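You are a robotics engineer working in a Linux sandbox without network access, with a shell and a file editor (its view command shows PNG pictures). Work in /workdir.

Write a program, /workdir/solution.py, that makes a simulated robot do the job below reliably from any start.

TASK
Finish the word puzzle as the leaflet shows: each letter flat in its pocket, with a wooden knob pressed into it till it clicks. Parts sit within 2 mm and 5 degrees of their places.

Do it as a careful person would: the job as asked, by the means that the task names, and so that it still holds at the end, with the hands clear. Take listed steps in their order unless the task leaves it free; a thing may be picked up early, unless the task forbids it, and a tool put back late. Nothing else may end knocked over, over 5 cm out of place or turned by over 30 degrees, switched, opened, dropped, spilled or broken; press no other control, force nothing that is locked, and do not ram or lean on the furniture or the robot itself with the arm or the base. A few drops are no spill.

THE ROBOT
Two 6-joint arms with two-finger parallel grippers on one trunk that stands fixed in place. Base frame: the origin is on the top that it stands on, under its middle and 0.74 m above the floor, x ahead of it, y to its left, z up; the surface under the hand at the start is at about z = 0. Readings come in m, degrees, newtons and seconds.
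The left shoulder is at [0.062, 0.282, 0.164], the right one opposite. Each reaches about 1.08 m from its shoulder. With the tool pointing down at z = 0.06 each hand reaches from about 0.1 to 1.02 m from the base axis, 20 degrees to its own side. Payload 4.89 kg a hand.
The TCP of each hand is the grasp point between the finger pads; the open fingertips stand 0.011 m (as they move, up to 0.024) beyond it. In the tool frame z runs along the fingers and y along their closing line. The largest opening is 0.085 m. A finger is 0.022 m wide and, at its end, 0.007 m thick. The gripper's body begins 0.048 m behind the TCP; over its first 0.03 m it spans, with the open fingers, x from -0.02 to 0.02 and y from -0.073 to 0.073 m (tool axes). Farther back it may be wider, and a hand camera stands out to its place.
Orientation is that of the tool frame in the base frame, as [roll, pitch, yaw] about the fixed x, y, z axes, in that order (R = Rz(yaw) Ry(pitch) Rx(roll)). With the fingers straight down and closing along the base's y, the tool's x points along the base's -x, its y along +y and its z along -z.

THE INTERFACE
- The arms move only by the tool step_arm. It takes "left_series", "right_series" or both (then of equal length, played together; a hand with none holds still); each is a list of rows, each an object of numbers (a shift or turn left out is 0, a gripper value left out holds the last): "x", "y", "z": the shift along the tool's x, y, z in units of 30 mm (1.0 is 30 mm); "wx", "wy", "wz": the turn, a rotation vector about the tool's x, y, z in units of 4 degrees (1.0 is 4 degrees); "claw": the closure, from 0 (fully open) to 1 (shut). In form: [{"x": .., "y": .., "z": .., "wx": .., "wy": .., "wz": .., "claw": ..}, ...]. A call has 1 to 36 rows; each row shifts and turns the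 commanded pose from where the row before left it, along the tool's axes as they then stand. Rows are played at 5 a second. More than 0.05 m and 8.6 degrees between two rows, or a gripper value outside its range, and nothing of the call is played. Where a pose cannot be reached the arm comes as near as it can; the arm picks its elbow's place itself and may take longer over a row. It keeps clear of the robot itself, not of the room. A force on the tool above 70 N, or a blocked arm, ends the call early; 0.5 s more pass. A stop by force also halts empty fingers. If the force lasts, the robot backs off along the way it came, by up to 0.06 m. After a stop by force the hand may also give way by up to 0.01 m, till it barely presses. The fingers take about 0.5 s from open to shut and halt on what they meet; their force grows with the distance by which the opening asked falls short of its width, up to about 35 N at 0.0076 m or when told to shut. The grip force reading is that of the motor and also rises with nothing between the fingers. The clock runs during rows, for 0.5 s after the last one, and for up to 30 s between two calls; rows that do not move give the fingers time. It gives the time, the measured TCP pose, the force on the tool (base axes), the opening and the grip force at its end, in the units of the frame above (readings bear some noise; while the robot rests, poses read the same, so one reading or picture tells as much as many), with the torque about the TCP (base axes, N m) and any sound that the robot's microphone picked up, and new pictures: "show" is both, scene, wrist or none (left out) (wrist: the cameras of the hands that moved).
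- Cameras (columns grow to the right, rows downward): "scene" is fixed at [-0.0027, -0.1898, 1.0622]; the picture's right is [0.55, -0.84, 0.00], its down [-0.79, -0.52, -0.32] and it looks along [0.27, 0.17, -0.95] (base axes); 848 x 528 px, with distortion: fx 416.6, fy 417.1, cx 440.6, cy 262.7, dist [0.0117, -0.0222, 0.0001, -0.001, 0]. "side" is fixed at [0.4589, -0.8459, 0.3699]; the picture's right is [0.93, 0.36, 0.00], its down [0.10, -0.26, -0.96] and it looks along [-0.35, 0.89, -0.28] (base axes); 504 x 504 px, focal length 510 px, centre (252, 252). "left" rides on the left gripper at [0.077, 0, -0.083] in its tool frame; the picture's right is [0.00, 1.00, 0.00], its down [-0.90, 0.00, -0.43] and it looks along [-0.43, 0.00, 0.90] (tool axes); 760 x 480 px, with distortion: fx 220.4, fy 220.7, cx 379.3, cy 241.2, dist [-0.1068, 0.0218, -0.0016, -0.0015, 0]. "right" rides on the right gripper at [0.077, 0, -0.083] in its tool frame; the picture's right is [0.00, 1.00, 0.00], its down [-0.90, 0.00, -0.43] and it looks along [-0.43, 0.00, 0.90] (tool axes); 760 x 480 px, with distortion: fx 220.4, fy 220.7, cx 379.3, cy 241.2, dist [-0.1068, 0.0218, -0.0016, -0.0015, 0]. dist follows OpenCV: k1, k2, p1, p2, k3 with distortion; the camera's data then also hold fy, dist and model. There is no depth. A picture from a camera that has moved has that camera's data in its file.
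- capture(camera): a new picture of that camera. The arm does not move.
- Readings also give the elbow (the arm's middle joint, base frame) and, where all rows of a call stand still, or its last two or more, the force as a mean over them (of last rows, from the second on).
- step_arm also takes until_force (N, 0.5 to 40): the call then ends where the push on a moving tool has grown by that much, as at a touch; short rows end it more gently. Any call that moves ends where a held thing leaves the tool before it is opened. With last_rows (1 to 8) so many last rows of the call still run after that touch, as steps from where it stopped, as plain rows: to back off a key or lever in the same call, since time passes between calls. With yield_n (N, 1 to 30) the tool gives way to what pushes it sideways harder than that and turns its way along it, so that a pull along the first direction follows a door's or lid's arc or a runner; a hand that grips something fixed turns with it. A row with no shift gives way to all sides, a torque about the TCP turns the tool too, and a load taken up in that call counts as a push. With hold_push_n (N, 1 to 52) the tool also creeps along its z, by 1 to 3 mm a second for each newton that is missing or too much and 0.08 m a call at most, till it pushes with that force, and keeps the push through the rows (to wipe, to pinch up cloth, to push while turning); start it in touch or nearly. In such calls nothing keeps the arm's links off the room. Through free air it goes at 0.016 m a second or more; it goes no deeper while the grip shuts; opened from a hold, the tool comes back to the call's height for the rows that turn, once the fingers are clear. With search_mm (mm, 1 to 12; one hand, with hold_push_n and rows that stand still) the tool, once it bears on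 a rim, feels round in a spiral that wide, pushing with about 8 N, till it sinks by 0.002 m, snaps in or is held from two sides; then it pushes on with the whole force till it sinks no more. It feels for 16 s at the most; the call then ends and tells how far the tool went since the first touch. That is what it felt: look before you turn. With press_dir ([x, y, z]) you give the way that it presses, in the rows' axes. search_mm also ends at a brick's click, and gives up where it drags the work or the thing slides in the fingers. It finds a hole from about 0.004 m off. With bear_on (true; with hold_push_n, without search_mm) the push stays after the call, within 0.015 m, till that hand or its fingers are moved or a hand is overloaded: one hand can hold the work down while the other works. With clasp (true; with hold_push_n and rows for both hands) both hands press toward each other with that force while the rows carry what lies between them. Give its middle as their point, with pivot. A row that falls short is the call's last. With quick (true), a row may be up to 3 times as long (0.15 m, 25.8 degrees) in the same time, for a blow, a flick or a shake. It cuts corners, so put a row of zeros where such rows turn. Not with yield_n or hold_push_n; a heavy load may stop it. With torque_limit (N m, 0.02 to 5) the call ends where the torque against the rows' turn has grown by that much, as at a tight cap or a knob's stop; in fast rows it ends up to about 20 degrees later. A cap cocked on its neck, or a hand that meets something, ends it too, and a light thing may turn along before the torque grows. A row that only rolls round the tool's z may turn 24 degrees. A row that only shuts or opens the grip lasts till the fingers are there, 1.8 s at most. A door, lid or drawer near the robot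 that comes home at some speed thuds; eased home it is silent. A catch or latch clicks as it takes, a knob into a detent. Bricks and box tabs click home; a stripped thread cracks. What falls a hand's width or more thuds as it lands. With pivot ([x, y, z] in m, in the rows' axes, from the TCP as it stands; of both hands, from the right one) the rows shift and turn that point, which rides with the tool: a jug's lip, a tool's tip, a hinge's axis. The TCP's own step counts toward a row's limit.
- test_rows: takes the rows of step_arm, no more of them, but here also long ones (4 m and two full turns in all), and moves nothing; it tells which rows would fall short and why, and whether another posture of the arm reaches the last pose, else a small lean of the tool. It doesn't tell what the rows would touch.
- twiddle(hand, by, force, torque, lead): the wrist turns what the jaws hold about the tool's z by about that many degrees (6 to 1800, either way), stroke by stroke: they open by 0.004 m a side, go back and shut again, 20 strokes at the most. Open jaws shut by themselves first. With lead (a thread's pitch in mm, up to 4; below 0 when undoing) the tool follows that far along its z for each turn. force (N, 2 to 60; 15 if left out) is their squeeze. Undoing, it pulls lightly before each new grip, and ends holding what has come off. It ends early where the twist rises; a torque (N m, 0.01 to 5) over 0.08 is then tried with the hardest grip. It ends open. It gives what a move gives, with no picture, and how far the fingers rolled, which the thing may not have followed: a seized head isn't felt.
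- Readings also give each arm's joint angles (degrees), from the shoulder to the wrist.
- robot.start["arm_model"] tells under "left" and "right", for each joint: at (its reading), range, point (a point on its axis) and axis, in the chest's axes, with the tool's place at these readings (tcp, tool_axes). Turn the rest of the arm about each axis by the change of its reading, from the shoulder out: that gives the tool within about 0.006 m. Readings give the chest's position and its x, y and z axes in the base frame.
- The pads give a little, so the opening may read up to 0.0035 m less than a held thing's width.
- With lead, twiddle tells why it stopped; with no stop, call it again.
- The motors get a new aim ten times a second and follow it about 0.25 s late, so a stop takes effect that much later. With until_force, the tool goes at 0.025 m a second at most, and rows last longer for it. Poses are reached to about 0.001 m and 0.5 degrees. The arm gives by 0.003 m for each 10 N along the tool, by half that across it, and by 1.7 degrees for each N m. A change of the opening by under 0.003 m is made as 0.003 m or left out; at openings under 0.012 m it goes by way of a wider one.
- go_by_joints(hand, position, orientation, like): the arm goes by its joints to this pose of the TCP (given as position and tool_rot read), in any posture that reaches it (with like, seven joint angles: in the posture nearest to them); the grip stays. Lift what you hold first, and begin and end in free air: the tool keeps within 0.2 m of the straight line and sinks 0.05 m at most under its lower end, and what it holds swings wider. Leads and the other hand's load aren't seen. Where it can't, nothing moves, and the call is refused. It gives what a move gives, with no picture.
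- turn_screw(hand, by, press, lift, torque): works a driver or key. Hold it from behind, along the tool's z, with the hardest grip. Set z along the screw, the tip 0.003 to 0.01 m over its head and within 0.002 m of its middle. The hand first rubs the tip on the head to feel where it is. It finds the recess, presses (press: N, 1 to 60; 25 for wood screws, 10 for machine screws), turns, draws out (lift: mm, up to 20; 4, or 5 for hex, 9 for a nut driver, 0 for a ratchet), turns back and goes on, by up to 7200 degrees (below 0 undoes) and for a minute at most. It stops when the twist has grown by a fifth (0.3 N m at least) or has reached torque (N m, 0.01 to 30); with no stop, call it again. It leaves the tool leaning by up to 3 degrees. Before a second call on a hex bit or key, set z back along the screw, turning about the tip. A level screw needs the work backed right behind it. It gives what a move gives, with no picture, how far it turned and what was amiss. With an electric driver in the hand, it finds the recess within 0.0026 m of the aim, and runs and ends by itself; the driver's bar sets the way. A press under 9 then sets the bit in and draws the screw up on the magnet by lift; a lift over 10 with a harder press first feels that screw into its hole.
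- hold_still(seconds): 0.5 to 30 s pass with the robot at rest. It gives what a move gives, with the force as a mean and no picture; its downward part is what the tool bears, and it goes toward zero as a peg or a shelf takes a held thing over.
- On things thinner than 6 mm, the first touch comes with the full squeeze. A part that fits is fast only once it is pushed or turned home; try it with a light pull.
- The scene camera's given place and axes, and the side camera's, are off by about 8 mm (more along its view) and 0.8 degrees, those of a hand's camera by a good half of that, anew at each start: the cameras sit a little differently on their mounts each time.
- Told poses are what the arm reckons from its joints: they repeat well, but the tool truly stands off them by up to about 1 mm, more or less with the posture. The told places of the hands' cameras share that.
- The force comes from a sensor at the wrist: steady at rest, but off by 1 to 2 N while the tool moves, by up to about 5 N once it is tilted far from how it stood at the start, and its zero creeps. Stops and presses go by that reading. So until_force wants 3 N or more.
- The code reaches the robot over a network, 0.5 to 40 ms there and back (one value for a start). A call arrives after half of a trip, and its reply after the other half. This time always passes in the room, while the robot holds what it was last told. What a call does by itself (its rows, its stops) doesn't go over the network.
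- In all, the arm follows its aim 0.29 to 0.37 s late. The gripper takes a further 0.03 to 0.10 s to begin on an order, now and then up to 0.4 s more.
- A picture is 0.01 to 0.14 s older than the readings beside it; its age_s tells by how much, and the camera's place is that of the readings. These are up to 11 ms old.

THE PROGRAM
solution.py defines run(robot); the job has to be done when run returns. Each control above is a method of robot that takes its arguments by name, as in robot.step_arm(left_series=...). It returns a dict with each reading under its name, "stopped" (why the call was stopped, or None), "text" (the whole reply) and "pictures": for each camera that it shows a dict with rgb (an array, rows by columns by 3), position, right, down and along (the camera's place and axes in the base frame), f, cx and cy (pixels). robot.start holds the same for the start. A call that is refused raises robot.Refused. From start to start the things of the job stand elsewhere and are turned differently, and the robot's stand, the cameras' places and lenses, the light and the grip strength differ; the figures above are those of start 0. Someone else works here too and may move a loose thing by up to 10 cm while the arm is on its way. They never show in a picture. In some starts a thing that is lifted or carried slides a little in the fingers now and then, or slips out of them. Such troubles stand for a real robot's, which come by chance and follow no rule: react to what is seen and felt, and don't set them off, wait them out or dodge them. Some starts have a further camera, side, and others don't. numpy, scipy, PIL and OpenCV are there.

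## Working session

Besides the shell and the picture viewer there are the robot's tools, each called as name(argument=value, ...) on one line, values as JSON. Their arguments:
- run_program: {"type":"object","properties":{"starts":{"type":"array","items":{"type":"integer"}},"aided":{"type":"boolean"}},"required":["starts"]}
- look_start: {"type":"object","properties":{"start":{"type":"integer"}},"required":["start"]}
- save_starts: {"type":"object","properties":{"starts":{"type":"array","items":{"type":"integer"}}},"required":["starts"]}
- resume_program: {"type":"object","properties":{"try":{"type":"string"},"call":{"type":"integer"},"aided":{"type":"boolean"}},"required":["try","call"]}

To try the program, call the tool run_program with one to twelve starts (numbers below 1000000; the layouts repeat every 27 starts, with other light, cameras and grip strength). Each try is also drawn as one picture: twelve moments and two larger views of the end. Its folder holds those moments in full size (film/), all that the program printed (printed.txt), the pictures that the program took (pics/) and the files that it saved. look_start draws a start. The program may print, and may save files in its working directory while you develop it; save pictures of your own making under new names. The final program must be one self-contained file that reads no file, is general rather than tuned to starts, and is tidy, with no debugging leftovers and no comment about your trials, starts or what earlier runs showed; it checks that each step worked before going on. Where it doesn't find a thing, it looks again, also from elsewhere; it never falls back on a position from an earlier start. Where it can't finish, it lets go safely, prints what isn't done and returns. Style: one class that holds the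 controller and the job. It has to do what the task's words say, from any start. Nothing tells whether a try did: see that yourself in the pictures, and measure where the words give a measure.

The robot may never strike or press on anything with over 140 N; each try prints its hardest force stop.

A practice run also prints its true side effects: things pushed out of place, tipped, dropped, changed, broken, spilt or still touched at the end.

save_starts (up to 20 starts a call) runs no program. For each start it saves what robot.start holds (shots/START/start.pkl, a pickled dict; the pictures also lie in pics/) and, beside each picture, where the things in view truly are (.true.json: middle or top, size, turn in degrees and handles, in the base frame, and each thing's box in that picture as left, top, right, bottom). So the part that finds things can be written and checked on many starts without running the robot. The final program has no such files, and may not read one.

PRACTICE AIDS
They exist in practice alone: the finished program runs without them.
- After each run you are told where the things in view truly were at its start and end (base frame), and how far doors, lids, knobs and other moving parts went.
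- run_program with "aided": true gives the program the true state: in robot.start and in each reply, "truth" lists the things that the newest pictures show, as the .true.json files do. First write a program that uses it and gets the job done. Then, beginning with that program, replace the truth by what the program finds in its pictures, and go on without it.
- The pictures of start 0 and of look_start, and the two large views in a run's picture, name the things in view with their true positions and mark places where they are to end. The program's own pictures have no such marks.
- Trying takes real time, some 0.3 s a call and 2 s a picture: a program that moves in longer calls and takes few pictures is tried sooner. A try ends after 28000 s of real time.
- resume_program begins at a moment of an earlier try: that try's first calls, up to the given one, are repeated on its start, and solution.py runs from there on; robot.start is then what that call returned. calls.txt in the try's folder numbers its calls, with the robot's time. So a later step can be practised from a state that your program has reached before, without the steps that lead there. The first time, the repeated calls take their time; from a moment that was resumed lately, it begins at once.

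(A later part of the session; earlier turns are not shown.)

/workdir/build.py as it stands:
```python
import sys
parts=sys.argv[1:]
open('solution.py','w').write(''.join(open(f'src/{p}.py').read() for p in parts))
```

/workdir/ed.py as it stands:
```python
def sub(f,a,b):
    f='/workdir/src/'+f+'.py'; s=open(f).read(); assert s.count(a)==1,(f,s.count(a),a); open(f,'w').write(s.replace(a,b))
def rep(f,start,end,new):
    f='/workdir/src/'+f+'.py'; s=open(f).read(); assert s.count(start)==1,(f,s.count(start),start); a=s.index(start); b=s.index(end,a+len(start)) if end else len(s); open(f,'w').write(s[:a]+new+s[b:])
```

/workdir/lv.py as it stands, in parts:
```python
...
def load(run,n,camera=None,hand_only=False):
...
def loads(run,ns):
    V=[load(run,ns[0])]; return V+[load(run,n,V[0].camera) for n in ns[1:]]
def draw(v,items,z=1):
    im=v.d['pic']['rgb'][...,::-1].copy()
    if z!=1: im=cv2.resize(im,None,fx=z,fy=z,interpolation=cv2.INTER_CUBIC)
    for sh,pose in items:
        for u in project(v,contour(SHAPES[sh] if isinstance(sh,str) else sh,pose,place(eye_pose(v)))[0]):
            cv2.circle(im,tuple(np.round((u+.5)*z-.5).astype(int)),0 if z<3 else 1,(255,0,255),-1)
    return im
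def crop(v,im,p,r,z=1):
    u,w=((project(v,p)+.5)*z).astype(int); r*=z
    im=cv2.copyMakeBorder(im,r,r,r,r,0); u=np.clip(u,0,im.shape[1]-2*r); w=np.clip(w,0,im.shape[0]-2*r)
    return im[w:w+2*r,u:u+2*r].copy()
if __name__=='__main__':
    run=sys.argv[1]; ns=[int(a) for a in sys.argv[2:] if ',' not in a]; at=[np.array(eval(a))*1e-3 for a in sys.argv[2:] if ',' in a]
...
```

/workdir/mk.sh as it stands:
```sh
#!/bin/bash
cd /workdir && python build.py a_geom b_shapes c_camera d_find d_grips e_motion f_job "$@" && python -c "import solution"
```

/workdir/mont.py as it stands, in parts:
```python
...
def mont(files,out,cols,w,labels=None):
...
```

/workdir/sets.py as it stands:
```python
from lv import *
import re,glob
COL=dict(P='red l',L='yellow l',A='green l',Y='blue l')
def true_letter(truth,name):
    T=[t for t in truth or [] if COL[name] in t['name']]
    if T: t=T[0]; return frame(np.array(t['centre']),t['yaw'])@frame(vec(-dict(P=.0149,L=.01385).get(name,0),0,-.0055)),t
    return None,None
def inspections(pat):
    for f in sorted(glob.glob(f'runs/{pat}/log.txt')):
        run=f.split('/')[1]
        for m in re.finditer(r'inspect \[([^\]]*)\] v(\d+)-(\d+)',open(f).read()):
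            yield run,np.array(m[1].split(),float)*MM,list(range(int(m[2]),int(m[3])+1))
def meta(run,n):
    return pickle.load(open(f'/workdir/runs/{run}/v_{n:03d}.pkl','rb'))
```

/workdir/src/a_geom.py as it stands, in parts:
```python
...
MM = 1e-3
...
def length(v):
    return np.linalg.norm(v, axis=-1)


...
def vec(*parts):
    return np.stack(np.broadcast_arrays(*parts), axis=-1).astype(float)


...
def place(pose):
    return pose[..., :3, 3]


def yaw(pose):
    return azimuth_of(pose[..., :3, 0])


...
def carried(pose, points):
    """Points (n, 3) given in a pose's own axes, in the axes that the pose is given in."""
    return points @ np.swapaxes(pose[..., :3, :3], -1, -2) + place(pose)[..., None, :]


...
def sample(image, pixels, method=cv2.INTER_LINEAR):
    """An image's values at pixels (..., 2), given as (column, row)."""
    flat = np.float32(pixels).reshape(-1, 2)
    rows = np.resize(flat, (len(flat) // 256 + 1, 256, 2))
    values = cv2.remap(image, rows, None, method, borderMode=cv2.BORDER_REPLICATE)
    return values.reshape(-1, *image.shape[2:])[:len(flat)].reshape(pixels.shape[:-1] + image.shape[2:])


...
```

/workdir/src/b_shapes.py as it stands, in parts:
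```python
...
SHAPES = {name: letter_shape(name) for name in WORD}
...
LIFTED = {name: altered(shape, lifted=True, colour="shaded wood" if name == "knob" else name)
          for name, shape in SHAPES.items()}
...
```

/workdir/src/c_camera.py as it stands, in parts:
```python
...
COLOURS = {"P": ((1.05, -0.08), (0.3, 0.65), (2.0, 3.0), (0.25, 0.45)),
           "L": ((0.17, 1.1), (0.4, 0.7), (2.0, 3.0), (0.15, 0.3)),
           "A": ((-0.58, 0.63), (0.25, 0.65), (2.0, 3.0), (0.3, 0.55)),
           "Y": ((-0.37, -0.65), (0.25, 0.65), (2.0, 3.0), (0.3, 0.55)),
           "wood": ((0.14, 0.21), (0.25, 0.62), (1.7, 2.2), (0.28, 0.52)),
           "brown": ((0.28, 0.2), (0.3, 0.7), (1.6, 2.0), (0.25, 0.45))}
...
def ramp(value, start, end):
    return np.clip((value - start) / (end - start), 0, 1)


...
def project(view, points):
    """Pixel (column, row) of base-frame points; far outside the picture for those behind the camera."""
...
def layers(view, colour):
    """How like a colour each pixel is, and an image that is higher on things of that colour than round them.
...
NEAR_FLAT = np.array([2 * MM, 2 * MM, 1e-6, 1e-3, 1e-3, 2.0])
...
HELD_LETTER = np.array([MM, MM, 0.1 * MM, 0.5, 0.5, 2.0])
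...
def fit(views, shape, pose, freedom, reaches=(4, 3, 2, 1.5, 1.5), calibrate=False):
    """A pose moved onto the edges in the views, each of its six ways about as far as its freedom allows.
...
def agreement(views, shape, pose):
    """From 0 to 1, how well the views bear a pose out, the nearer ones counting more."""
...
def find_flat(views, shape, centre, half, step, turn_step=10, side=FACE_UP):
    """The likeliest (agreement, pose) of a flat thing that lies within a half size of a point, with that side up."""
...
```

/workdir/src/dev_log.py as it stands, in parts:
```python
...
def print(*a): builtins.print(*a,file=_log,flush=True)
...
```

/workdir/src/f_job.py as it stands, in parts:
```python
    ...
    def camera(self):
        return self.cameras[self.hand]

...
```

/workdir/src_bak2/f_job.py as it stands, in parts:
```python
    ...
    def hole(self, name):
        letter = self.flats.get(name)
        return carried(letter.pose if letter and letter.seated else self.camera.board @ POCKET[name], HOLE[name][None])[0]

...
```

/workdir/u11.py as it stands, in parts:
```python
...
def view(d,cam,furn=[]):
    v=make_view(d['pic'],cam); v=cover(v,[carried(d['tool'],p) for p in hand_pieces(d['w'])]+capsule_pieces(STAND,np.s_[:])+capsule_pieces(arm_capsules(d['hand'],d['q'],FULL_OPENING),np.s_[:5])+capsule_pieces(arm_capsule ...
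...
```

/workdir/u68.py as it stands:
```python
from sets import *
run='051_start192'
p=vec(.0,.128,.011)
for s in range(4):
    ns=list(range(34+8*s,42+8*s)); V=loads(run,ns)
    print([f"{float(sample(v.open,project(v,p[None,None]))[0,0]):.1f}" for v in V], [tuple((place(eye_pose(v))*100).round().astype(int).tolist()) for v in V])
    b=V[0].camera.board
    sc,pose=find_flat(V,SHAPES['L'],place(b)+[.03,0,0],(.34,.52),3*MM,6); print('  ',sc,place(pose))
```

View /workdir/v/a.png

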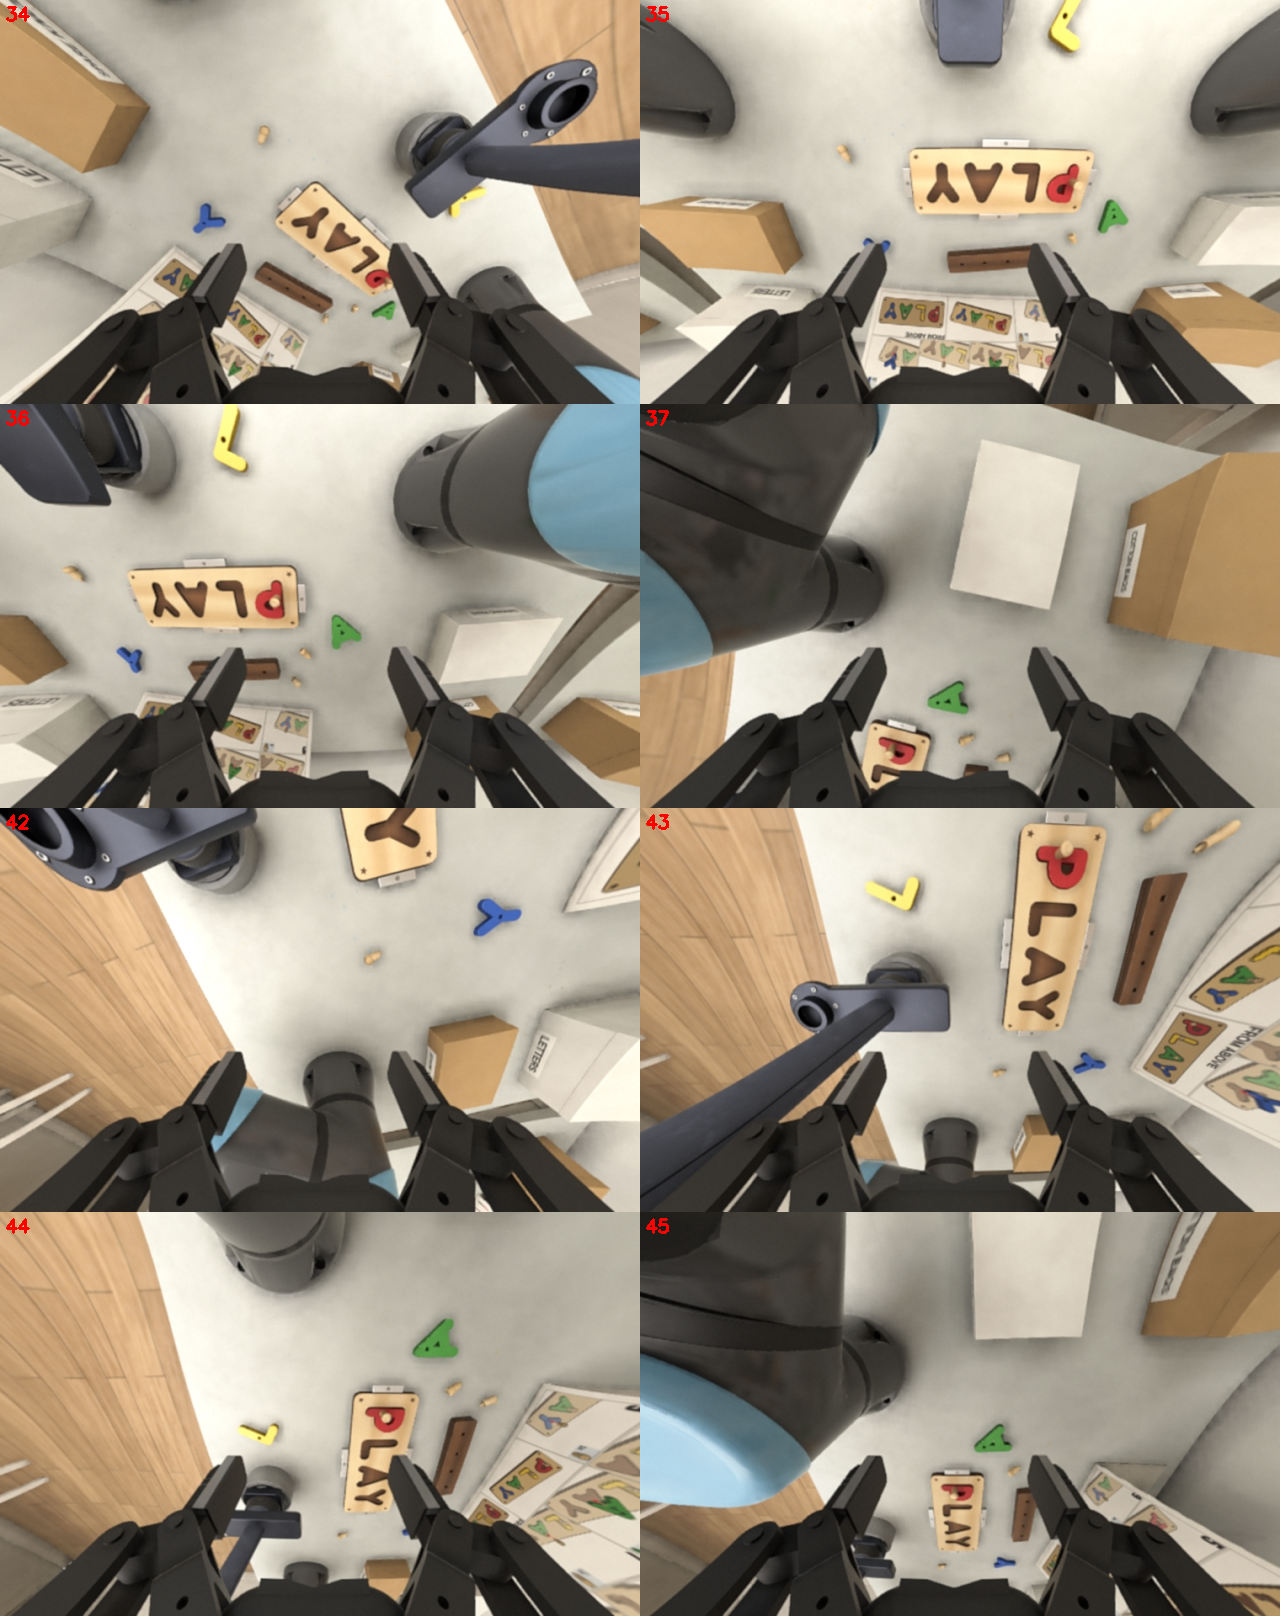

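```bash
cd /workdir; cat src/c_camera.py
```

```text
# ---------------------------------------------------------------- pictures

# Log ratios red/green and green/blue against the table top; then where the likeness ramps up and down, as shares
# of that colour: from grey toward it, beyond it, and aside from it.
COLOURS = {"P": ((1.05, -0.08), (0.3, 0.65), (2.0, 3.0), (0.25, 0.45)),
           "L": ((0.17, 1.1), (0.4, 0.7), (2.0, 3.0), (0.15, 0.3)),
           "A": ((-0.58, 0.63), (0.25, 0.65), (2.0, 3.0), (0.3, 0.55)),
           "Y": ((-0.37, -0.65), (0.25, 0.65), (2.0, 3.0), (0.3, 0.55)),
           "wood": ((0.14, 0.21), (0.25, 0.62), (1.7, 2.2), (0.28, 0.52)),
           "brown": ((0.28, 0.2), (0.3, 0.7), (1.6, 2.0), (0.25, 0.45))}
COLOURS["shaded wood"] = COLOURS["wood"]
# Which of them are mostly lighter (1) or darker (-1) than what lies round them.
LIGHTER = {"wood": 1, "shaded wood": -1, "brown": -1}
BALL = unit(np.delete(grid([-1, 0, 1], [-1, 0, 1], [-1, 0, 1]), 13, 0))


def ramp(value, start, end):
    return np.clip((value - start) / (end - start), 0, 1)


def make_view(picture, camera):
    """A picture with its camera's data, and a mask of where it is open to the table."""
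    red, green, blue = cv2.split(cv2.GaussianBlur(np.log(picture["rgb"].astype(np.float32) + 4), (0, 0), 0.7))
    return Record(told=from_axes(np.array(picture["position"]), unit(picture["right"]), unit(picture["along"])),
                  focal=np.array([picture["f"], picture.get("fy", picture["f"])]), camera=camera, layers={},
                  centre=np.array([picture["cx"], picture["cy"]]), distortion=picture.get("dist", np.zeros(5)),
                  tint=np.dstack([red - green, green - blue]), light=(red + green + blue) / 3,
                  open=np.pad(np.ones_like(red)[2:-2, 2:-2], 2), backdrop=np.full_like(red, 99))


def cover(view, pieces):
    """A view without what convex pieces, each given by its corners, hide in it."""
    mask, eye = np.ones_like(view.open), eye_pose(view)
    for piece in pieces:
        ahead = piece[unit(piece - place(eye)) @ eye[:3, 2] > 0.3]
        if len(ahead) > 2:
            cv2.fillConvexPoly(mask, cv2.convexHull(project(view, ahead).astype(np.int32)), 0)
    return altered(view, open=view.open * cv2.erode(mask, np.ones((5, 5))))


def with_backdrop(view, board, flats):
    """A view that knows by how many pixels each of its pixels lies outside the bare wood of the board."""
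    def outlines(name, pose, level):
        shape = SHAPES[name]
        return [np.int32(8 * project(view, carried(pose, loop + level * shape.top * UP))) for loop in shape.loops]

    wood = cv2.fillPoly(np.zeros(view.open.shape, np.uint8), outlines("board", board, 1.0), 1, shift=3)
    for flat, level in itertools.product(flats, (0.5, 0.75, 1.0)):
        cv2.fillPoly(wood, outlines(flat.name, flat.pose, level), 0, shift=3)
    return altered(view, backdrop=np.clip(signed_distance(wood), -99, 99))


def capsule_pieces(body, some):
    balls = np.linspace(body.a[some], body.b[some], 5, axis=1)[:, :, None] + body.radius[some, None, None, None] * BALL
    balls[..., 2] = np.maximum(balls[..., 2], 2 * HEAD_RADIUS)
    return list(np.concatenate([balls[:, :-1], balls[:, 1:]], 2).reshape(-1, 2 * len(BALL), 3))


def solid_pieces(body):
    corners = grid([0, 1], [0, 1], [-1, 2])
    return [carried(body.pose, (cell + corners * 2 / 3) * (body.half + body.rounding))
            for cell in grid([-1, -1 / 3, 1 / 3], [-1, -1 / 3, 1 / 3], [-1 / 3])]


def eye_pose(view):
    """Where the camera of a view stood: its told pose, corrected by its calibration."""
    return view.told @ view.camera.correction


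def project(view, points):
    """Pixel (column, row) of base-frame points; far outside the picture for those behind the camera."""
    pose = eye_pose(view)
    local = (points - place(pose)) @ pose[:3, :3]
    x, y = np.moveaxis(local[..., :2] / np.maximum(local[..., 2:], 1e-4), -1, 0)
    k1, k2, p1, p2, k3 = view.distortion
    rr = np.minimum(x * x + y * y, 100.0)
    gain = 1 + rr * (k1 + rr * (k2 + rr * k3))
    bent = vec(x * gain + 2 * p1 * x * y + p2 * (rr + 2 * x * x), y * gain + p1 * (rr + 2 * y * y) + 2 * p2 * x * y)
    return np.clip(bent * view.focal + view.centre, -1e4, 1e4).astype(np.float32)


def plane(centre, half, step):
    """A level grid (nx, ny, 3) about a point."""
    x, y = (np.arange(-round(size / step), round(size / step) + 1) * step for size in np.broadcast_to(half, 2))
    return centre + vec(x[:, None], y, 0)


def table_tint(views, points):
    """The commonest tint over points of the table: the white balance of a camera."""
    seen = [(view, project(view, points)) for view in views]
    tints = np.concatenate([sample(view.tint, pixels)[sample(view.open, pixels) > 0.9] for view, pixels in seen])
    tint = np.median(tints, 0)
    for radius in (0.15, 0.1, 0.06):
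        tint = np.median(tints[length(tints - tint) < radius], 0)
    return tint


def layers(view, colour):
    """How like a colour each pixel is, and an image that is higher on things of that colour than round them.

    Of a letter only the bright top face counts, without its walls and its hole.
    """
    if colour not in view.layers:
        (a, b), toward, beyond, aside = COLOURS[colour]
        share, off = cv2.split(cv2.transform(view.tint - view.camera.white.astype(np.float32),
                                             np.array([[a, b], [b, -a]]) / (a * a + b * b)))
        off = np.abs(cv2.GaussianBlur(off, (0, 0), 1.2))
        field = like = ramp(share, *toward) * (1 - ramp(share, *beyond)) * (1 - ramp(off, *aside))
        shade = cv2.dilate(view.light - 3 * (like < 0.8), np.ones((9, 9) if colour in WORD else (21, 21))) - view.light
        if colour in WORD:
            field = like = like * ramp(shade, 0.9, 0.3)
        if "wood" in colour:
            like = like * ramp(shade, 1.3, 0.8)
            field = ramp(share, *toward) * (1 - ramp(off, 0.8, 1.5))
        view.layers[colour] = like, field + view.light * LIGHTER.get(colour, 0)
    return view.layers[colour]


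# ---------------------------------------------------------------- finding and fitting things

SOFT_SLOPE = {"wood": 30.0}


def evidence(views, measure, points):
    """The mean over views of measure(view, pixels) on a level grid, the nearer and steeper views counting more."""
    total, weights = 0.0, 1e-6
    for view in views:
        pixels, sight = project(view, points), place(eye_pose(view)) - points
        weight = (sample(view.open, pixels) * (sight[..., 2] / dot(sight, sight)) ** 3)[..., None]
        total, weights = total + weight * measure(view, pixels), weights + weight
    return np.float32(total / weights)


def saturated_slope(values, step, soft):
    slope = np.dstack(np.gradient(cv2.GaussianBlur(values, (0, 0), 0.6), step))
    return slope / (length(slope)[..., None] + soft)


def peaks(scores, spacing, least, count):
    """Indices of the highest cells of a grid that top all those within a spacing."""
    window = np.ones((2 * int(spacing) + 1,) * 2)
    cells = np.argwhere((scores >= cv2.dilate(scores, window)) & (scores > least))
    return sorted(map(tuple, cells), key=lambda cell: -scores[cell])[:count]


def edges(view, shape, pose, reach):
    """For the contour points that a view shows: how far out the nearest edge lies, and how clear it is.

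    The edges of the board's wood are not taken for a knob's. Against that wood, and in the fingers against anything,
    a knob may be lighter or darker.
    """
    eye = place(eye_pose(view))
    points, normals = contour(shape, pose, eye)
    pixel = length(points - eye) / view.focal[0]
    spacing = np.maximum(reach, 1.5 * pixel)[:, None] / 8
    steps = np.arange(-10, 11)
    across = points[:, None] + (spacing * steps)[..., None] * normals[:, None]
    pixels = project(view, across)
    profile = sample(layers(view, shape.colour)[1], pixels, cv2.INTER_CUBIC)
    slope = (profile[:, :-4] + profile[:, 1:-3] - profile[:, 3:-1] - profile[:, 4:]) / (6 * spacing)
    usable = np.ones(slope.shape, bool)
    if shape.loops is None and shape.lifted:
        slope = np.abs(cv2.GaussianBlur(slope, (1, 5), 1.2))
    elif shape.loops is None:
        gap = sample(view.backdrop, pixels)
        inward, gap = (gap[:, :-4] - gap[:, 4:]) * pixel[:, None] > 1.2 * spacing, gap[:, 2:-2]
        usable = (np.abs(gap) > 3.3) | inward
        slope = cv2.GaussianBlur(slope * usable, (1, 5), 1.2)
        slope = np.where(gap < -3.3, np.abs(slope), slope * usable)
    slope, steps = np.maximum(slope, 0), steps[2:-2]
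    clear = slope ** 2 / (slope ** 2 + SOFT_SLOPE.get(shape.colour, 60.0) ** 2)
    peak = (clear * (1 - 0.3 * (steps / 8) ** 2)).argmax(1)
    near = slope ** 3 * (np.abs(steps - steps[peak, None]) <= np.maximum(1.3 * pixel[:, None] / spacing, 1))
    offset = dot(near, steps) / (near.sum(1) + 1e-9) * spacing[:, 0]
    shown = (sample(view.open, pixels[:, 7:14]).min(1) > 0.9) & usable[:, 8]
    return Record(points=points[shown], normals=normals[shown], pixel=pixel[shown], offset=offset[shown],
                  clear=clear[np.arange(len(peak)), peak][shown], support=clear[shown, 6:11].max(1), share=shown.mean())


def lever(pose, points, normals):
    """How a twist in a pose's axes moves points along their normals."""
    return np.c_[normals @ pose[:3, :3], np.cross(points - place(pose), normals) @ pose[:3, :3] * np.radians(1)]


FLAT = np.array([0.03, 0.03, 1e-6, 1e-3, 1e-3, 20.0])
LOOSE = np.array([0.01, 0.01, 0.01, 1e-3, 20.0, 30.0])
RESTING = np.array([0.01, 0.01, 0.3 * MM, 1e-3, 1.0, 30.0])
ASKEW = np.array([0.01, 0.01, 0.01, 10.0, 10.0, 10.0])
NEAR_FLAT = np.array([2 * MM, 2 * MM, 1e-6, 1e-3, 1e-3, 2.0])
NEAR_LYING = np.array([0.7 * MM, 0.7 * MM, 0.05 * MM, 1e-3, 0.2, 3.0])
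STANDING = np.array([2 * MM, MM, MM, 1e-3, 2.0, 2.0])
BOARD_PLAY = np.array([0.2 * MM, 0.2 * MM, 1e-6, 1e-3, 1e-3, 0.1])
HELD_LETTER = np.array([MM, MM, 0.1 * MM, 0.5, 0.5, 2.0])
HELD_KNOB = np.array([0.3 * MM, 0.3 * MM, 0.1 * MM, 1e-3, 0.5, 1.0])
SLID_LETTER = 6 * HELD_LETTER
SLID_KNOB = np.array([2 * MM, 0.6 * MM, 0.1 * MM, 1e-3, 0.5, 6.0])
MOUNTING = np.array([0.005, 0.005, 0.005, 0.6, 0.6, 0.6])


def fit(views, shape, pose, freedom, reaches=(4, 3, 2, 1.5, 1.5), calibrate=False):
    """A pose moved onto the edges in the views, each of its six ways about as far as its freedom allows.

    With calibrate, the correction of the views' camera is fitted along with it.
    """
    camera, start = views[0].camera, pose
    spread = np.r_[freedom, MOUNTING if calibrate else np.full(6, 1e-9)]
    for reach in reaches:
        moved = np.r_[to_twist(inverse(start) @ pose), to_twist(camera.correction) * calibrate] / spread
        rows, offsets, weights, scales = [], [], [], []
        for view in views:
            seen = edges(view, shape, pose, reach * MM)
            rows.append(np.c_[lever(pose, seen.points, seen.normals), -lever(eye_pose(view), seen.points, seen.normals)])
            offsets.append(seen.offset)
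            weights.append(seen.clear ** 2 / seen.pixel ** 2 * 2)
            scales.append(np.maximum(seen.pixel * 0.7, reach * MM / 4))
        rows, offsets, weights, scales = (np.concatenate(a) for a in (rows, offsets, weights, scales))
        rows, change = rows * spread, np.zeros(12)
        for _ in range(4):
            trust = weights / (1 + ((offsets - rows @ change) / (scales * 2)) ** 2) ** 2
            change = np.linalg.solve((rows.T * trust) @ rows + np.eye(12), (rows.T * trust) @ offsets - moved)
        pose = pose @ from_twist(change[:6] * spread[:6])
        if calibrate:
            camera.correction = camera.correction @ from_twist(change[6:] * spread[6:])
    return pose


def agreement(views, shape, pose):
    """From 0 to 1, how well the views bear a pose out, the nearer ones counting more."""
    score, total = 0.0, 1e-9
    for view in views:
        seen = edges(view, shape, pose, 1.5 * MM)
        if seen.share > (0.08 if shape.lifted else 0.18):
            inside = project(view, seen.points - seen.normals * 2.2 * MM)
            weight = seen.share / seen.pixel.mean() ** 3
            score += weight * (seen.support * sample(layers(view, shape.colour)[0], inside)).mean()
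            total += weight
    return score / total


def find_flat(views, shape, centre, half, step, turn_step=10, side=FACE_UP):
    """The likeliest (agreement, pose) of a flat thing that lies within a half size of a point, with that side up."""
    def measure(view, pixels):
        like, field = (sample(layer, pixels) for layer in layers(view, shape.colour))
        return np.dstack([saturated_slope(field, step, 60.0), like])

    points, angles = plane(centre + shape.top * UP, half, step), np.arange(0, 360, turn_step)
    slope_x, slope_y, like = cv2.split(evidence(views, measure, points))
    loops = [carried(side, loop) for loop in shape.loops]
    rim = sum(length(loop - np.roll(loop, 1, 0)).sum() for loop in loops)
    image = (like - 1) / stencil(loops, 0, step).sum()
    image -= (np.gradient(slope_x, axis=0) + np.gradient(slope_y, axis=1)) * step / rim
    scores = np.array([cv2.filter2D(image, -1, stencil(loops, angle, step), borderType=cv2.BORDER_REPLICATE)
                       for angle in angles])
    poses = [fit(views, shape, frame(points[i, j] - shape.top * UP, angles[scores[:, i, j].argmax()]) @ side, FLAT)
             for i, j in peaks(scores.max(0), 6 * MM / step, -0.4, 3)]
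    return best([(0.0, frame(centre))] + [(agreement(views, shape, pose), pose) for pose in poses])
```

```bash
cd /workdir; cat > u69.py <<'E'
from sets import *
run='051_start192'
d=meta(run,69); Lp=d['flats']['L'].pose if d['held'] is None else None
Lp=meta(run,69)['flats']['L'].pose; print(place(Lp),yaw(Lp))
pts=carried(Lp,np.array([[0,y,.011] for y in (-.02,.003,.01,.02)]+[[x,-.02475,.011] for x in (.005,.015,.025)]))
for n in [35,36,38,39,43,44,46,47,51,52,59,60,61,66,67,68,69]:
    v=load(run,n); px=project(v,pts[None])
    if sample(v.open,px).min()<.9: continue
    rgb=np.median(sample(v.d['pic']['rgb'].astype(np.float32),px)[0],0); t=np.median(sample(v.tint,px)[0],0)-v.camera.white
    a,b=COLOURS['L'][0]
    print(n,rgb,t,'share %.2f off %.2f like %.2f'%((t@[a,b])/(a*a+b*b),(t@[b,-a])/(a*a+b*b),np.median(sample(layers(v,'L')[0],px))),'agr %.2f'%agreement([v],SHAPES['L'],Lp))
print(v.camera.white)
E
python u69.py; sed -n 60,72p runs/051_start192/log.txt | cut -c1-200
```

```text
[-0.01  0.12 -0.  ] 63.35530145424993
36 [253.97 248.22 128.11] [-0.    0.57] share 0.51 off -0.08 like 0.36 agr 0.18
38 [254.69 250.71 124.68] [-0.01  0.6 ] share 0.53 off -0.09 like 0.45 agr 0.25
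39 [237.49 223.48 112.21] [0.04 0.59] share 0.53 off -0.04 like 0.42 agr 0.15
43 [255. 243. 131.] [0.02 0.53] share 0.47 off -0.05 like 0.25 agr 0.05
44 [254.62 247.69 124.66] [0.01 0.59] share 0.53 off -0.07 like 0.42 agr 0.05
46 [254.56 249.45 127.67] [-0.    0.57] share 0.50 off -0.08 like 0.35 agr 0.10
47 [255.   253.58 127.58] [-0.02  0.59] share 0.52 off -0.10 like 0.39 agr 0.11
51 [254.42 241.55 127.45] [0.03 0.55] share 0.49 off -0.05 like 0.31 agr 0.11
52 [254.8  249.4  129.47] [-0.    0.57] share 0.50 off -0.08 like 0.35 agr 0.13
59 [254.98 248.95 130.97] [0.   0.56] share 0.49 off -0.08 like 0.31 agr 0.12
60 [255.   247.31 128.16] [0.   0.57] share 0.50 off -0.08 like 0.35 agr 0.15
66 [255.   215.53  81.59] [0.14 0.86] share 0.79 off 0.00 like 1.00 agr 0.88
67 [254.85 228.16  93.16] [0.08 0.8 ] share 0.72 off -0.04 like 1.00 agr 0.81
68 [239.69 203.69  64.62] [0.14 1.04] share 0.94 off -0.02 like 1.00 agr 0.90
69 [249.02 206.    61.17] [0.16 1.1 ] share 0.99 off -0.01 like 1.00 agr 0.96
[0.02 0.07]
inspect [  0.1 128.2   5.5] v66-68 t326.1
    P(214.2,171.8,5.0 y-91.5 d-0.0 r0.0) seated 
    L(-11.4,124.2,-0.0 y63.4 d0.0 r-0.0)  
take right L(-11.4,124.2,-0.0 y63.4 d0.0 r-0.0) az-27 lean30 w15.5 open27.5 cost3.8 v69
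 <come 0.94>    lower short -0.4 take
    holds w15.6 [-0.   0.6  0.4  0.   0.  -0. ]
 <look 1.00> <look 1.00>    in hand v70 w15.6 [ 1.1 -1.5 -0.1 -0.3  0.4  0.3] L(213.1,107.2,53.8 y-89.7 d0.4 r-0.5) 
    board [0.1 0.2 0.1] az179 lean30 [216.3 109.1  36.4]
    send until_force=5.0 | touch |  [216.6 109.   37.4] w15.6 [-0.4 -1.5  6.7]
    send until_force=5.0 | touch |  [216.7 109.   37.4] w15.6 [-0.3 -2.3  8.4]
    lower short 3.0 lay_in
inspect [207.9 101.5  11.5] v71-73 t363.1
    L(213.9,108.0,5.0 y-90.3 d-0.0 r0.0) seated 
```

```bash
cd /workdir; cat > u70.py <<'E'
from sets import *
import lv, multiprocessing as mp
G=lv.__dict__
src=open('src/c_camera.py').read()
old=G['layers']
code=src[src.index('def layers'):src.index('# ---------------------------------------------------------------- finding')]
code=code.replace("        off = np.abs(","        share = share * (1 + 0.45 * (colour == 'L') * ramp(view.light, 5.05, 5.3))\n        off = np.abs(")
exec(code,G); new=G['layers']
def job(run):
    out=[]
    log=open(f'runs/{run}/log.txt').read()
    sets_=[('scan',list(range(11)))]
    for m in re.finditer(r'inspect \[[^\]]*\] v(\d+)-(\d+).*\n((?:    [A-Za-z]+\(.*\n)*)',log):
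        if ' L(' in m[3]: sets_.append(('ins',list(range(int(m[1]),int(m[2])+1))))
    sets_=sets_[:4]
    for m in list(re.finditer(r'in hand v(\d+) .* L\(',log))[:2]: sets_.append(('hand',[int(m[1])]))
    for kind,ns in sets_:
        try: d=meta(run,ns[-1]+1)
        except: continue
        R=[]
        for f in (old,new):
            G['layers']=f
            if kind=='scan':
                cam=d['camera']; V=[load(run,n,cam) for n in ns]
                R.append(find_flat(V,SHAPES['L'],place(cam.board)+[.03,0,0],(.34,.52),3*MM,6))
            elif kind=='ins':
                if 'L' not in d['flats']: break
                V=loads(run,ns); p=fit(V,SHAPES['L'],d['flats']['L'].pose,NEAR_FLAT); R.append((agreement(V,SHAPES['L'],p),p))
            else:
                v=load(run,ns[0],hand_only=True); p=fit([v],LIFTED['L'],v.d['tool']@v.d['held'].pose,HELD_LETTER,(3,2,1.5,1.5)); R.append((agreement([v],LIFTED['L'],p),p))
        if len(R)==2: out.append((run,kind,ns[0],R[0][0],R[1][0],length(place(R[0][1])-place(R[1][1]))*1e3))
    return out
if __name__=='__main__':
    with mp.Pool(2) as P: A=sum(P.map(job,[r[5:] for a in sys.argv[1:] for r in sorted(glob.glob('runs/'+a))]),[])
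    for kind in ('scan','ins','hand'):
        B=[a for a in A if a[1]==kind]; X=np.array([a[3:] for a in B])
        print(kind,len(B),'old',np.percentile(X[:,0],[0,5,25,50]),'new',np.percentile(X[:,1],[0,5,25,50]),'shift',np.percentile(X[:,2],[50,90,100]))
        for a in B:
            if a[4]<a[3]-.06 or a[5]>1 or a[4]<.6 and kind!='scan': print('   ',a[0],a[2],'%.2f %.2f %.1f'%a[3:])
    G['layers']=new
    for s in range(4):
        V=loads('051_start192',list(range(34+8*s,42+8*s))); print(find_flat(V,SHAPES['L'],place(V[0].camera.board)+[.03,0,0],(.34,.52),3*MM,6)[0])
E
time python u70.py '04[01]_*' '05[01]_*'
```

```text
scan 48 old [0.35 0.57 0.81 0.91] new [0.55 0.64 0.88 0.92] shift [0.   0.17 2.86]
    051_start192 0 0.35 0.95 2.9
ins 141 old [0.   0.69 0.95 0.98] new [0.   0.79 0.96 0.99] shift [0.   0.09 0.79]
    040_start110 57 0.00 0.00 0.0
    040_start165 41 0.00 0.00 0.0
    041_start171 39 0.00 0.00 0.6
    041_start180 38 0.00 0.00 0.0
    051_start191 39 0.00 0.00 0.0
    051_start192 74 0.00 0.00 0.2
hand 52 old [0.35 0.38 0.62 0.92] new [0.35 0.39 0.63 0.92] shift [0.   0.37 0.53]
    040_start146 35 0.35 0.35 0.0
    040_start146 43 0.38 0.38 0.0
    040_start167 35 0.57 0.57 0.0
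    041_start174 41 0.39 0.39 0.0
    041_start176 35 0.54 0.54 0.0
    041_start178 38 0.35 0.40 0.5
    050_start146 35 0.37 0.37 0.0
    050_start173 35 0.55 0.55 0.0
    050_start173 36 0.45 0.45 0.0
    050_start26 31 0.53 0.52 0.4
    051_start189 46 0.45 0.45 0.0
0.7906185571734298
0.5964919491630377
0.7231136196560888
0.7132881934905894
real	1m12.654s
user	2m11.418s
sys	0m3.822s
```

```bash
cd /workdir; python - <<'E'
from ed import *
sub('c_camera','''    Of a letter only the bright top face counts, without its walls and its hole.
''','''    Of a letter only the bright top face counts, without its walls and its hole. Yellow pales in glare.
''')
sub('c_camera','''        off = np.abs(cv2.GaussianBlur(off''','''        if colour == "L":
            share = share * (1 + 0.45 * ramp(view.light, *GLARE))
        off = np.abs(cv2.GaussianBlur(off''')
sub('c_camera','''BALL = ''','''GLARE = np.log([156, 200])
BALL = ''')
E
cat > u71.py <<'E'
from sets import *
ims=[];lab=[]
for run,n in [('040_start146',35),('040_start146',43),('041_start174',41),('041_start178',38),('050_start173',36),('051_start189',46)]:
    v=load(run,n,hand_only=True); p=fit([v],LIFTED['L'],v.d['tool']@v.d['held'].pose,HELD_LETTER,(3,2,1.5,1.5))
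    c=carried(p,vec(.014,-.005,.005)[None])[0]
    ims.append(crop(v,draw(v,[(LIFTED['L'],p)],3),c,85,3)); lab.append(run[4:]+' %.2f'%agreement([v],LIFTED['L'],p))
    l=np.uint8(255*layers(v,'L')[0]*(.4+.6*v.open)); l=cv2.resize(np.dstack([l]*3),None,fx=3,fy=3); ims.append(crop(v,l,c,85,3)); lab.append('')
mont(ims,'v/a.png',4,350,lab)
E
python u71.py
```

```text
(no output)
```

View /workdir/v/a.png

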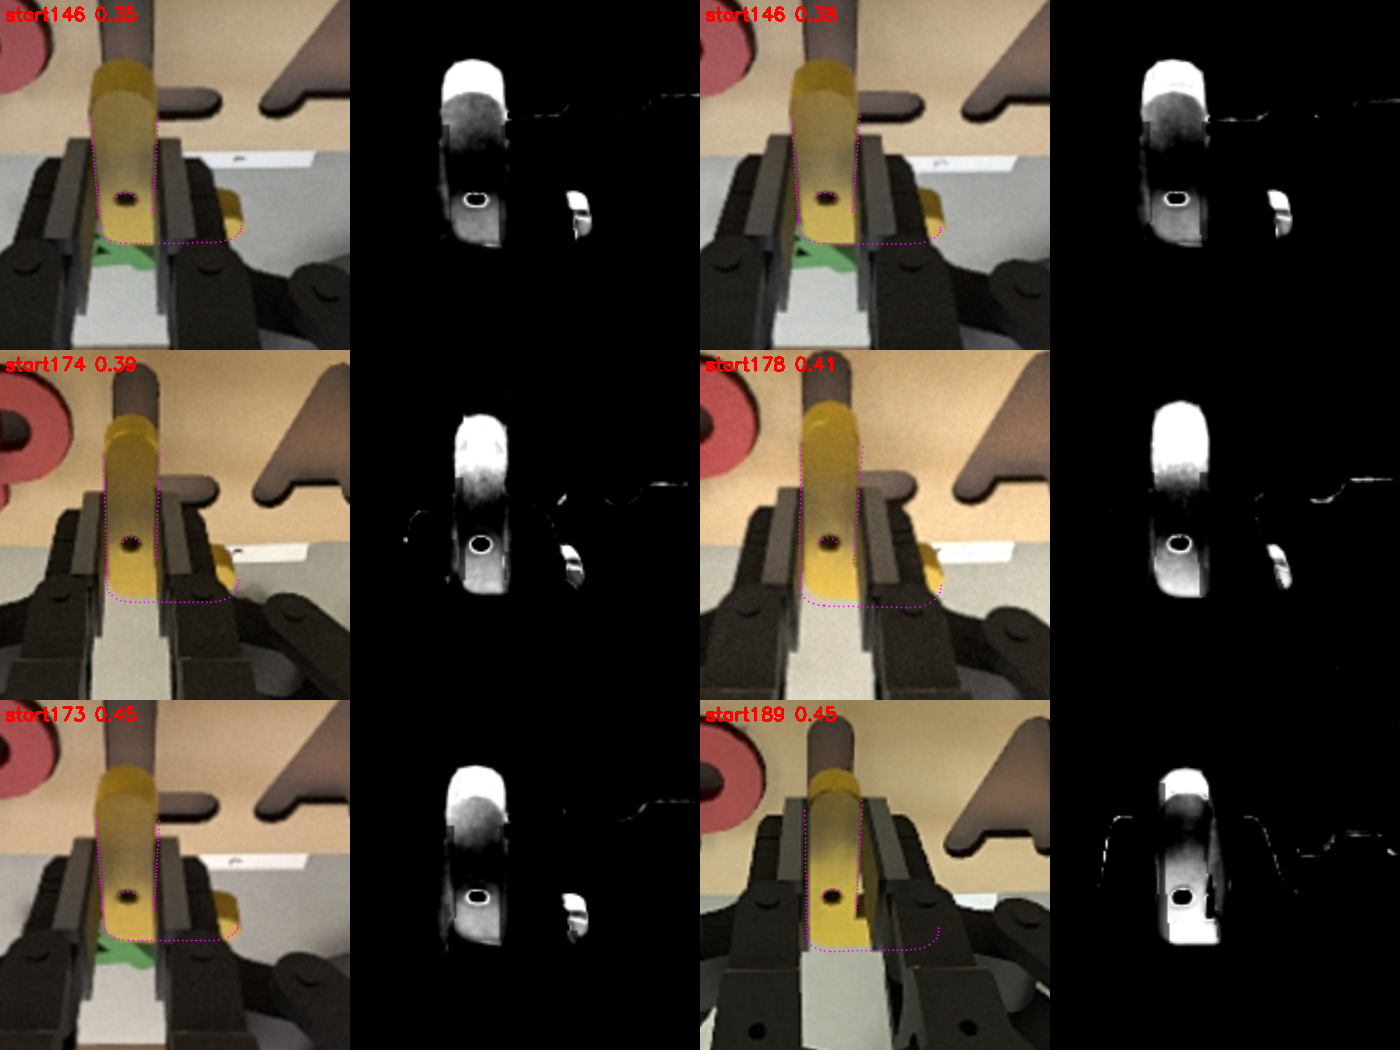

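```bash
cd /workdir; ./mk.sh dev_log; python -c "import ast;ast.parse(open('solution.py').read())"; python u68.py | grep '^   '
```

```text
   0.791364435402148 [-0.01  0.12  0.  ]
   0.597711894276304 [-0.01  0.13  0.  ]
   0.7240904558979342 [-0.01  0.12  0.  ]
   0.7142458369461205 [-0.01  0.12  0.  ]
```

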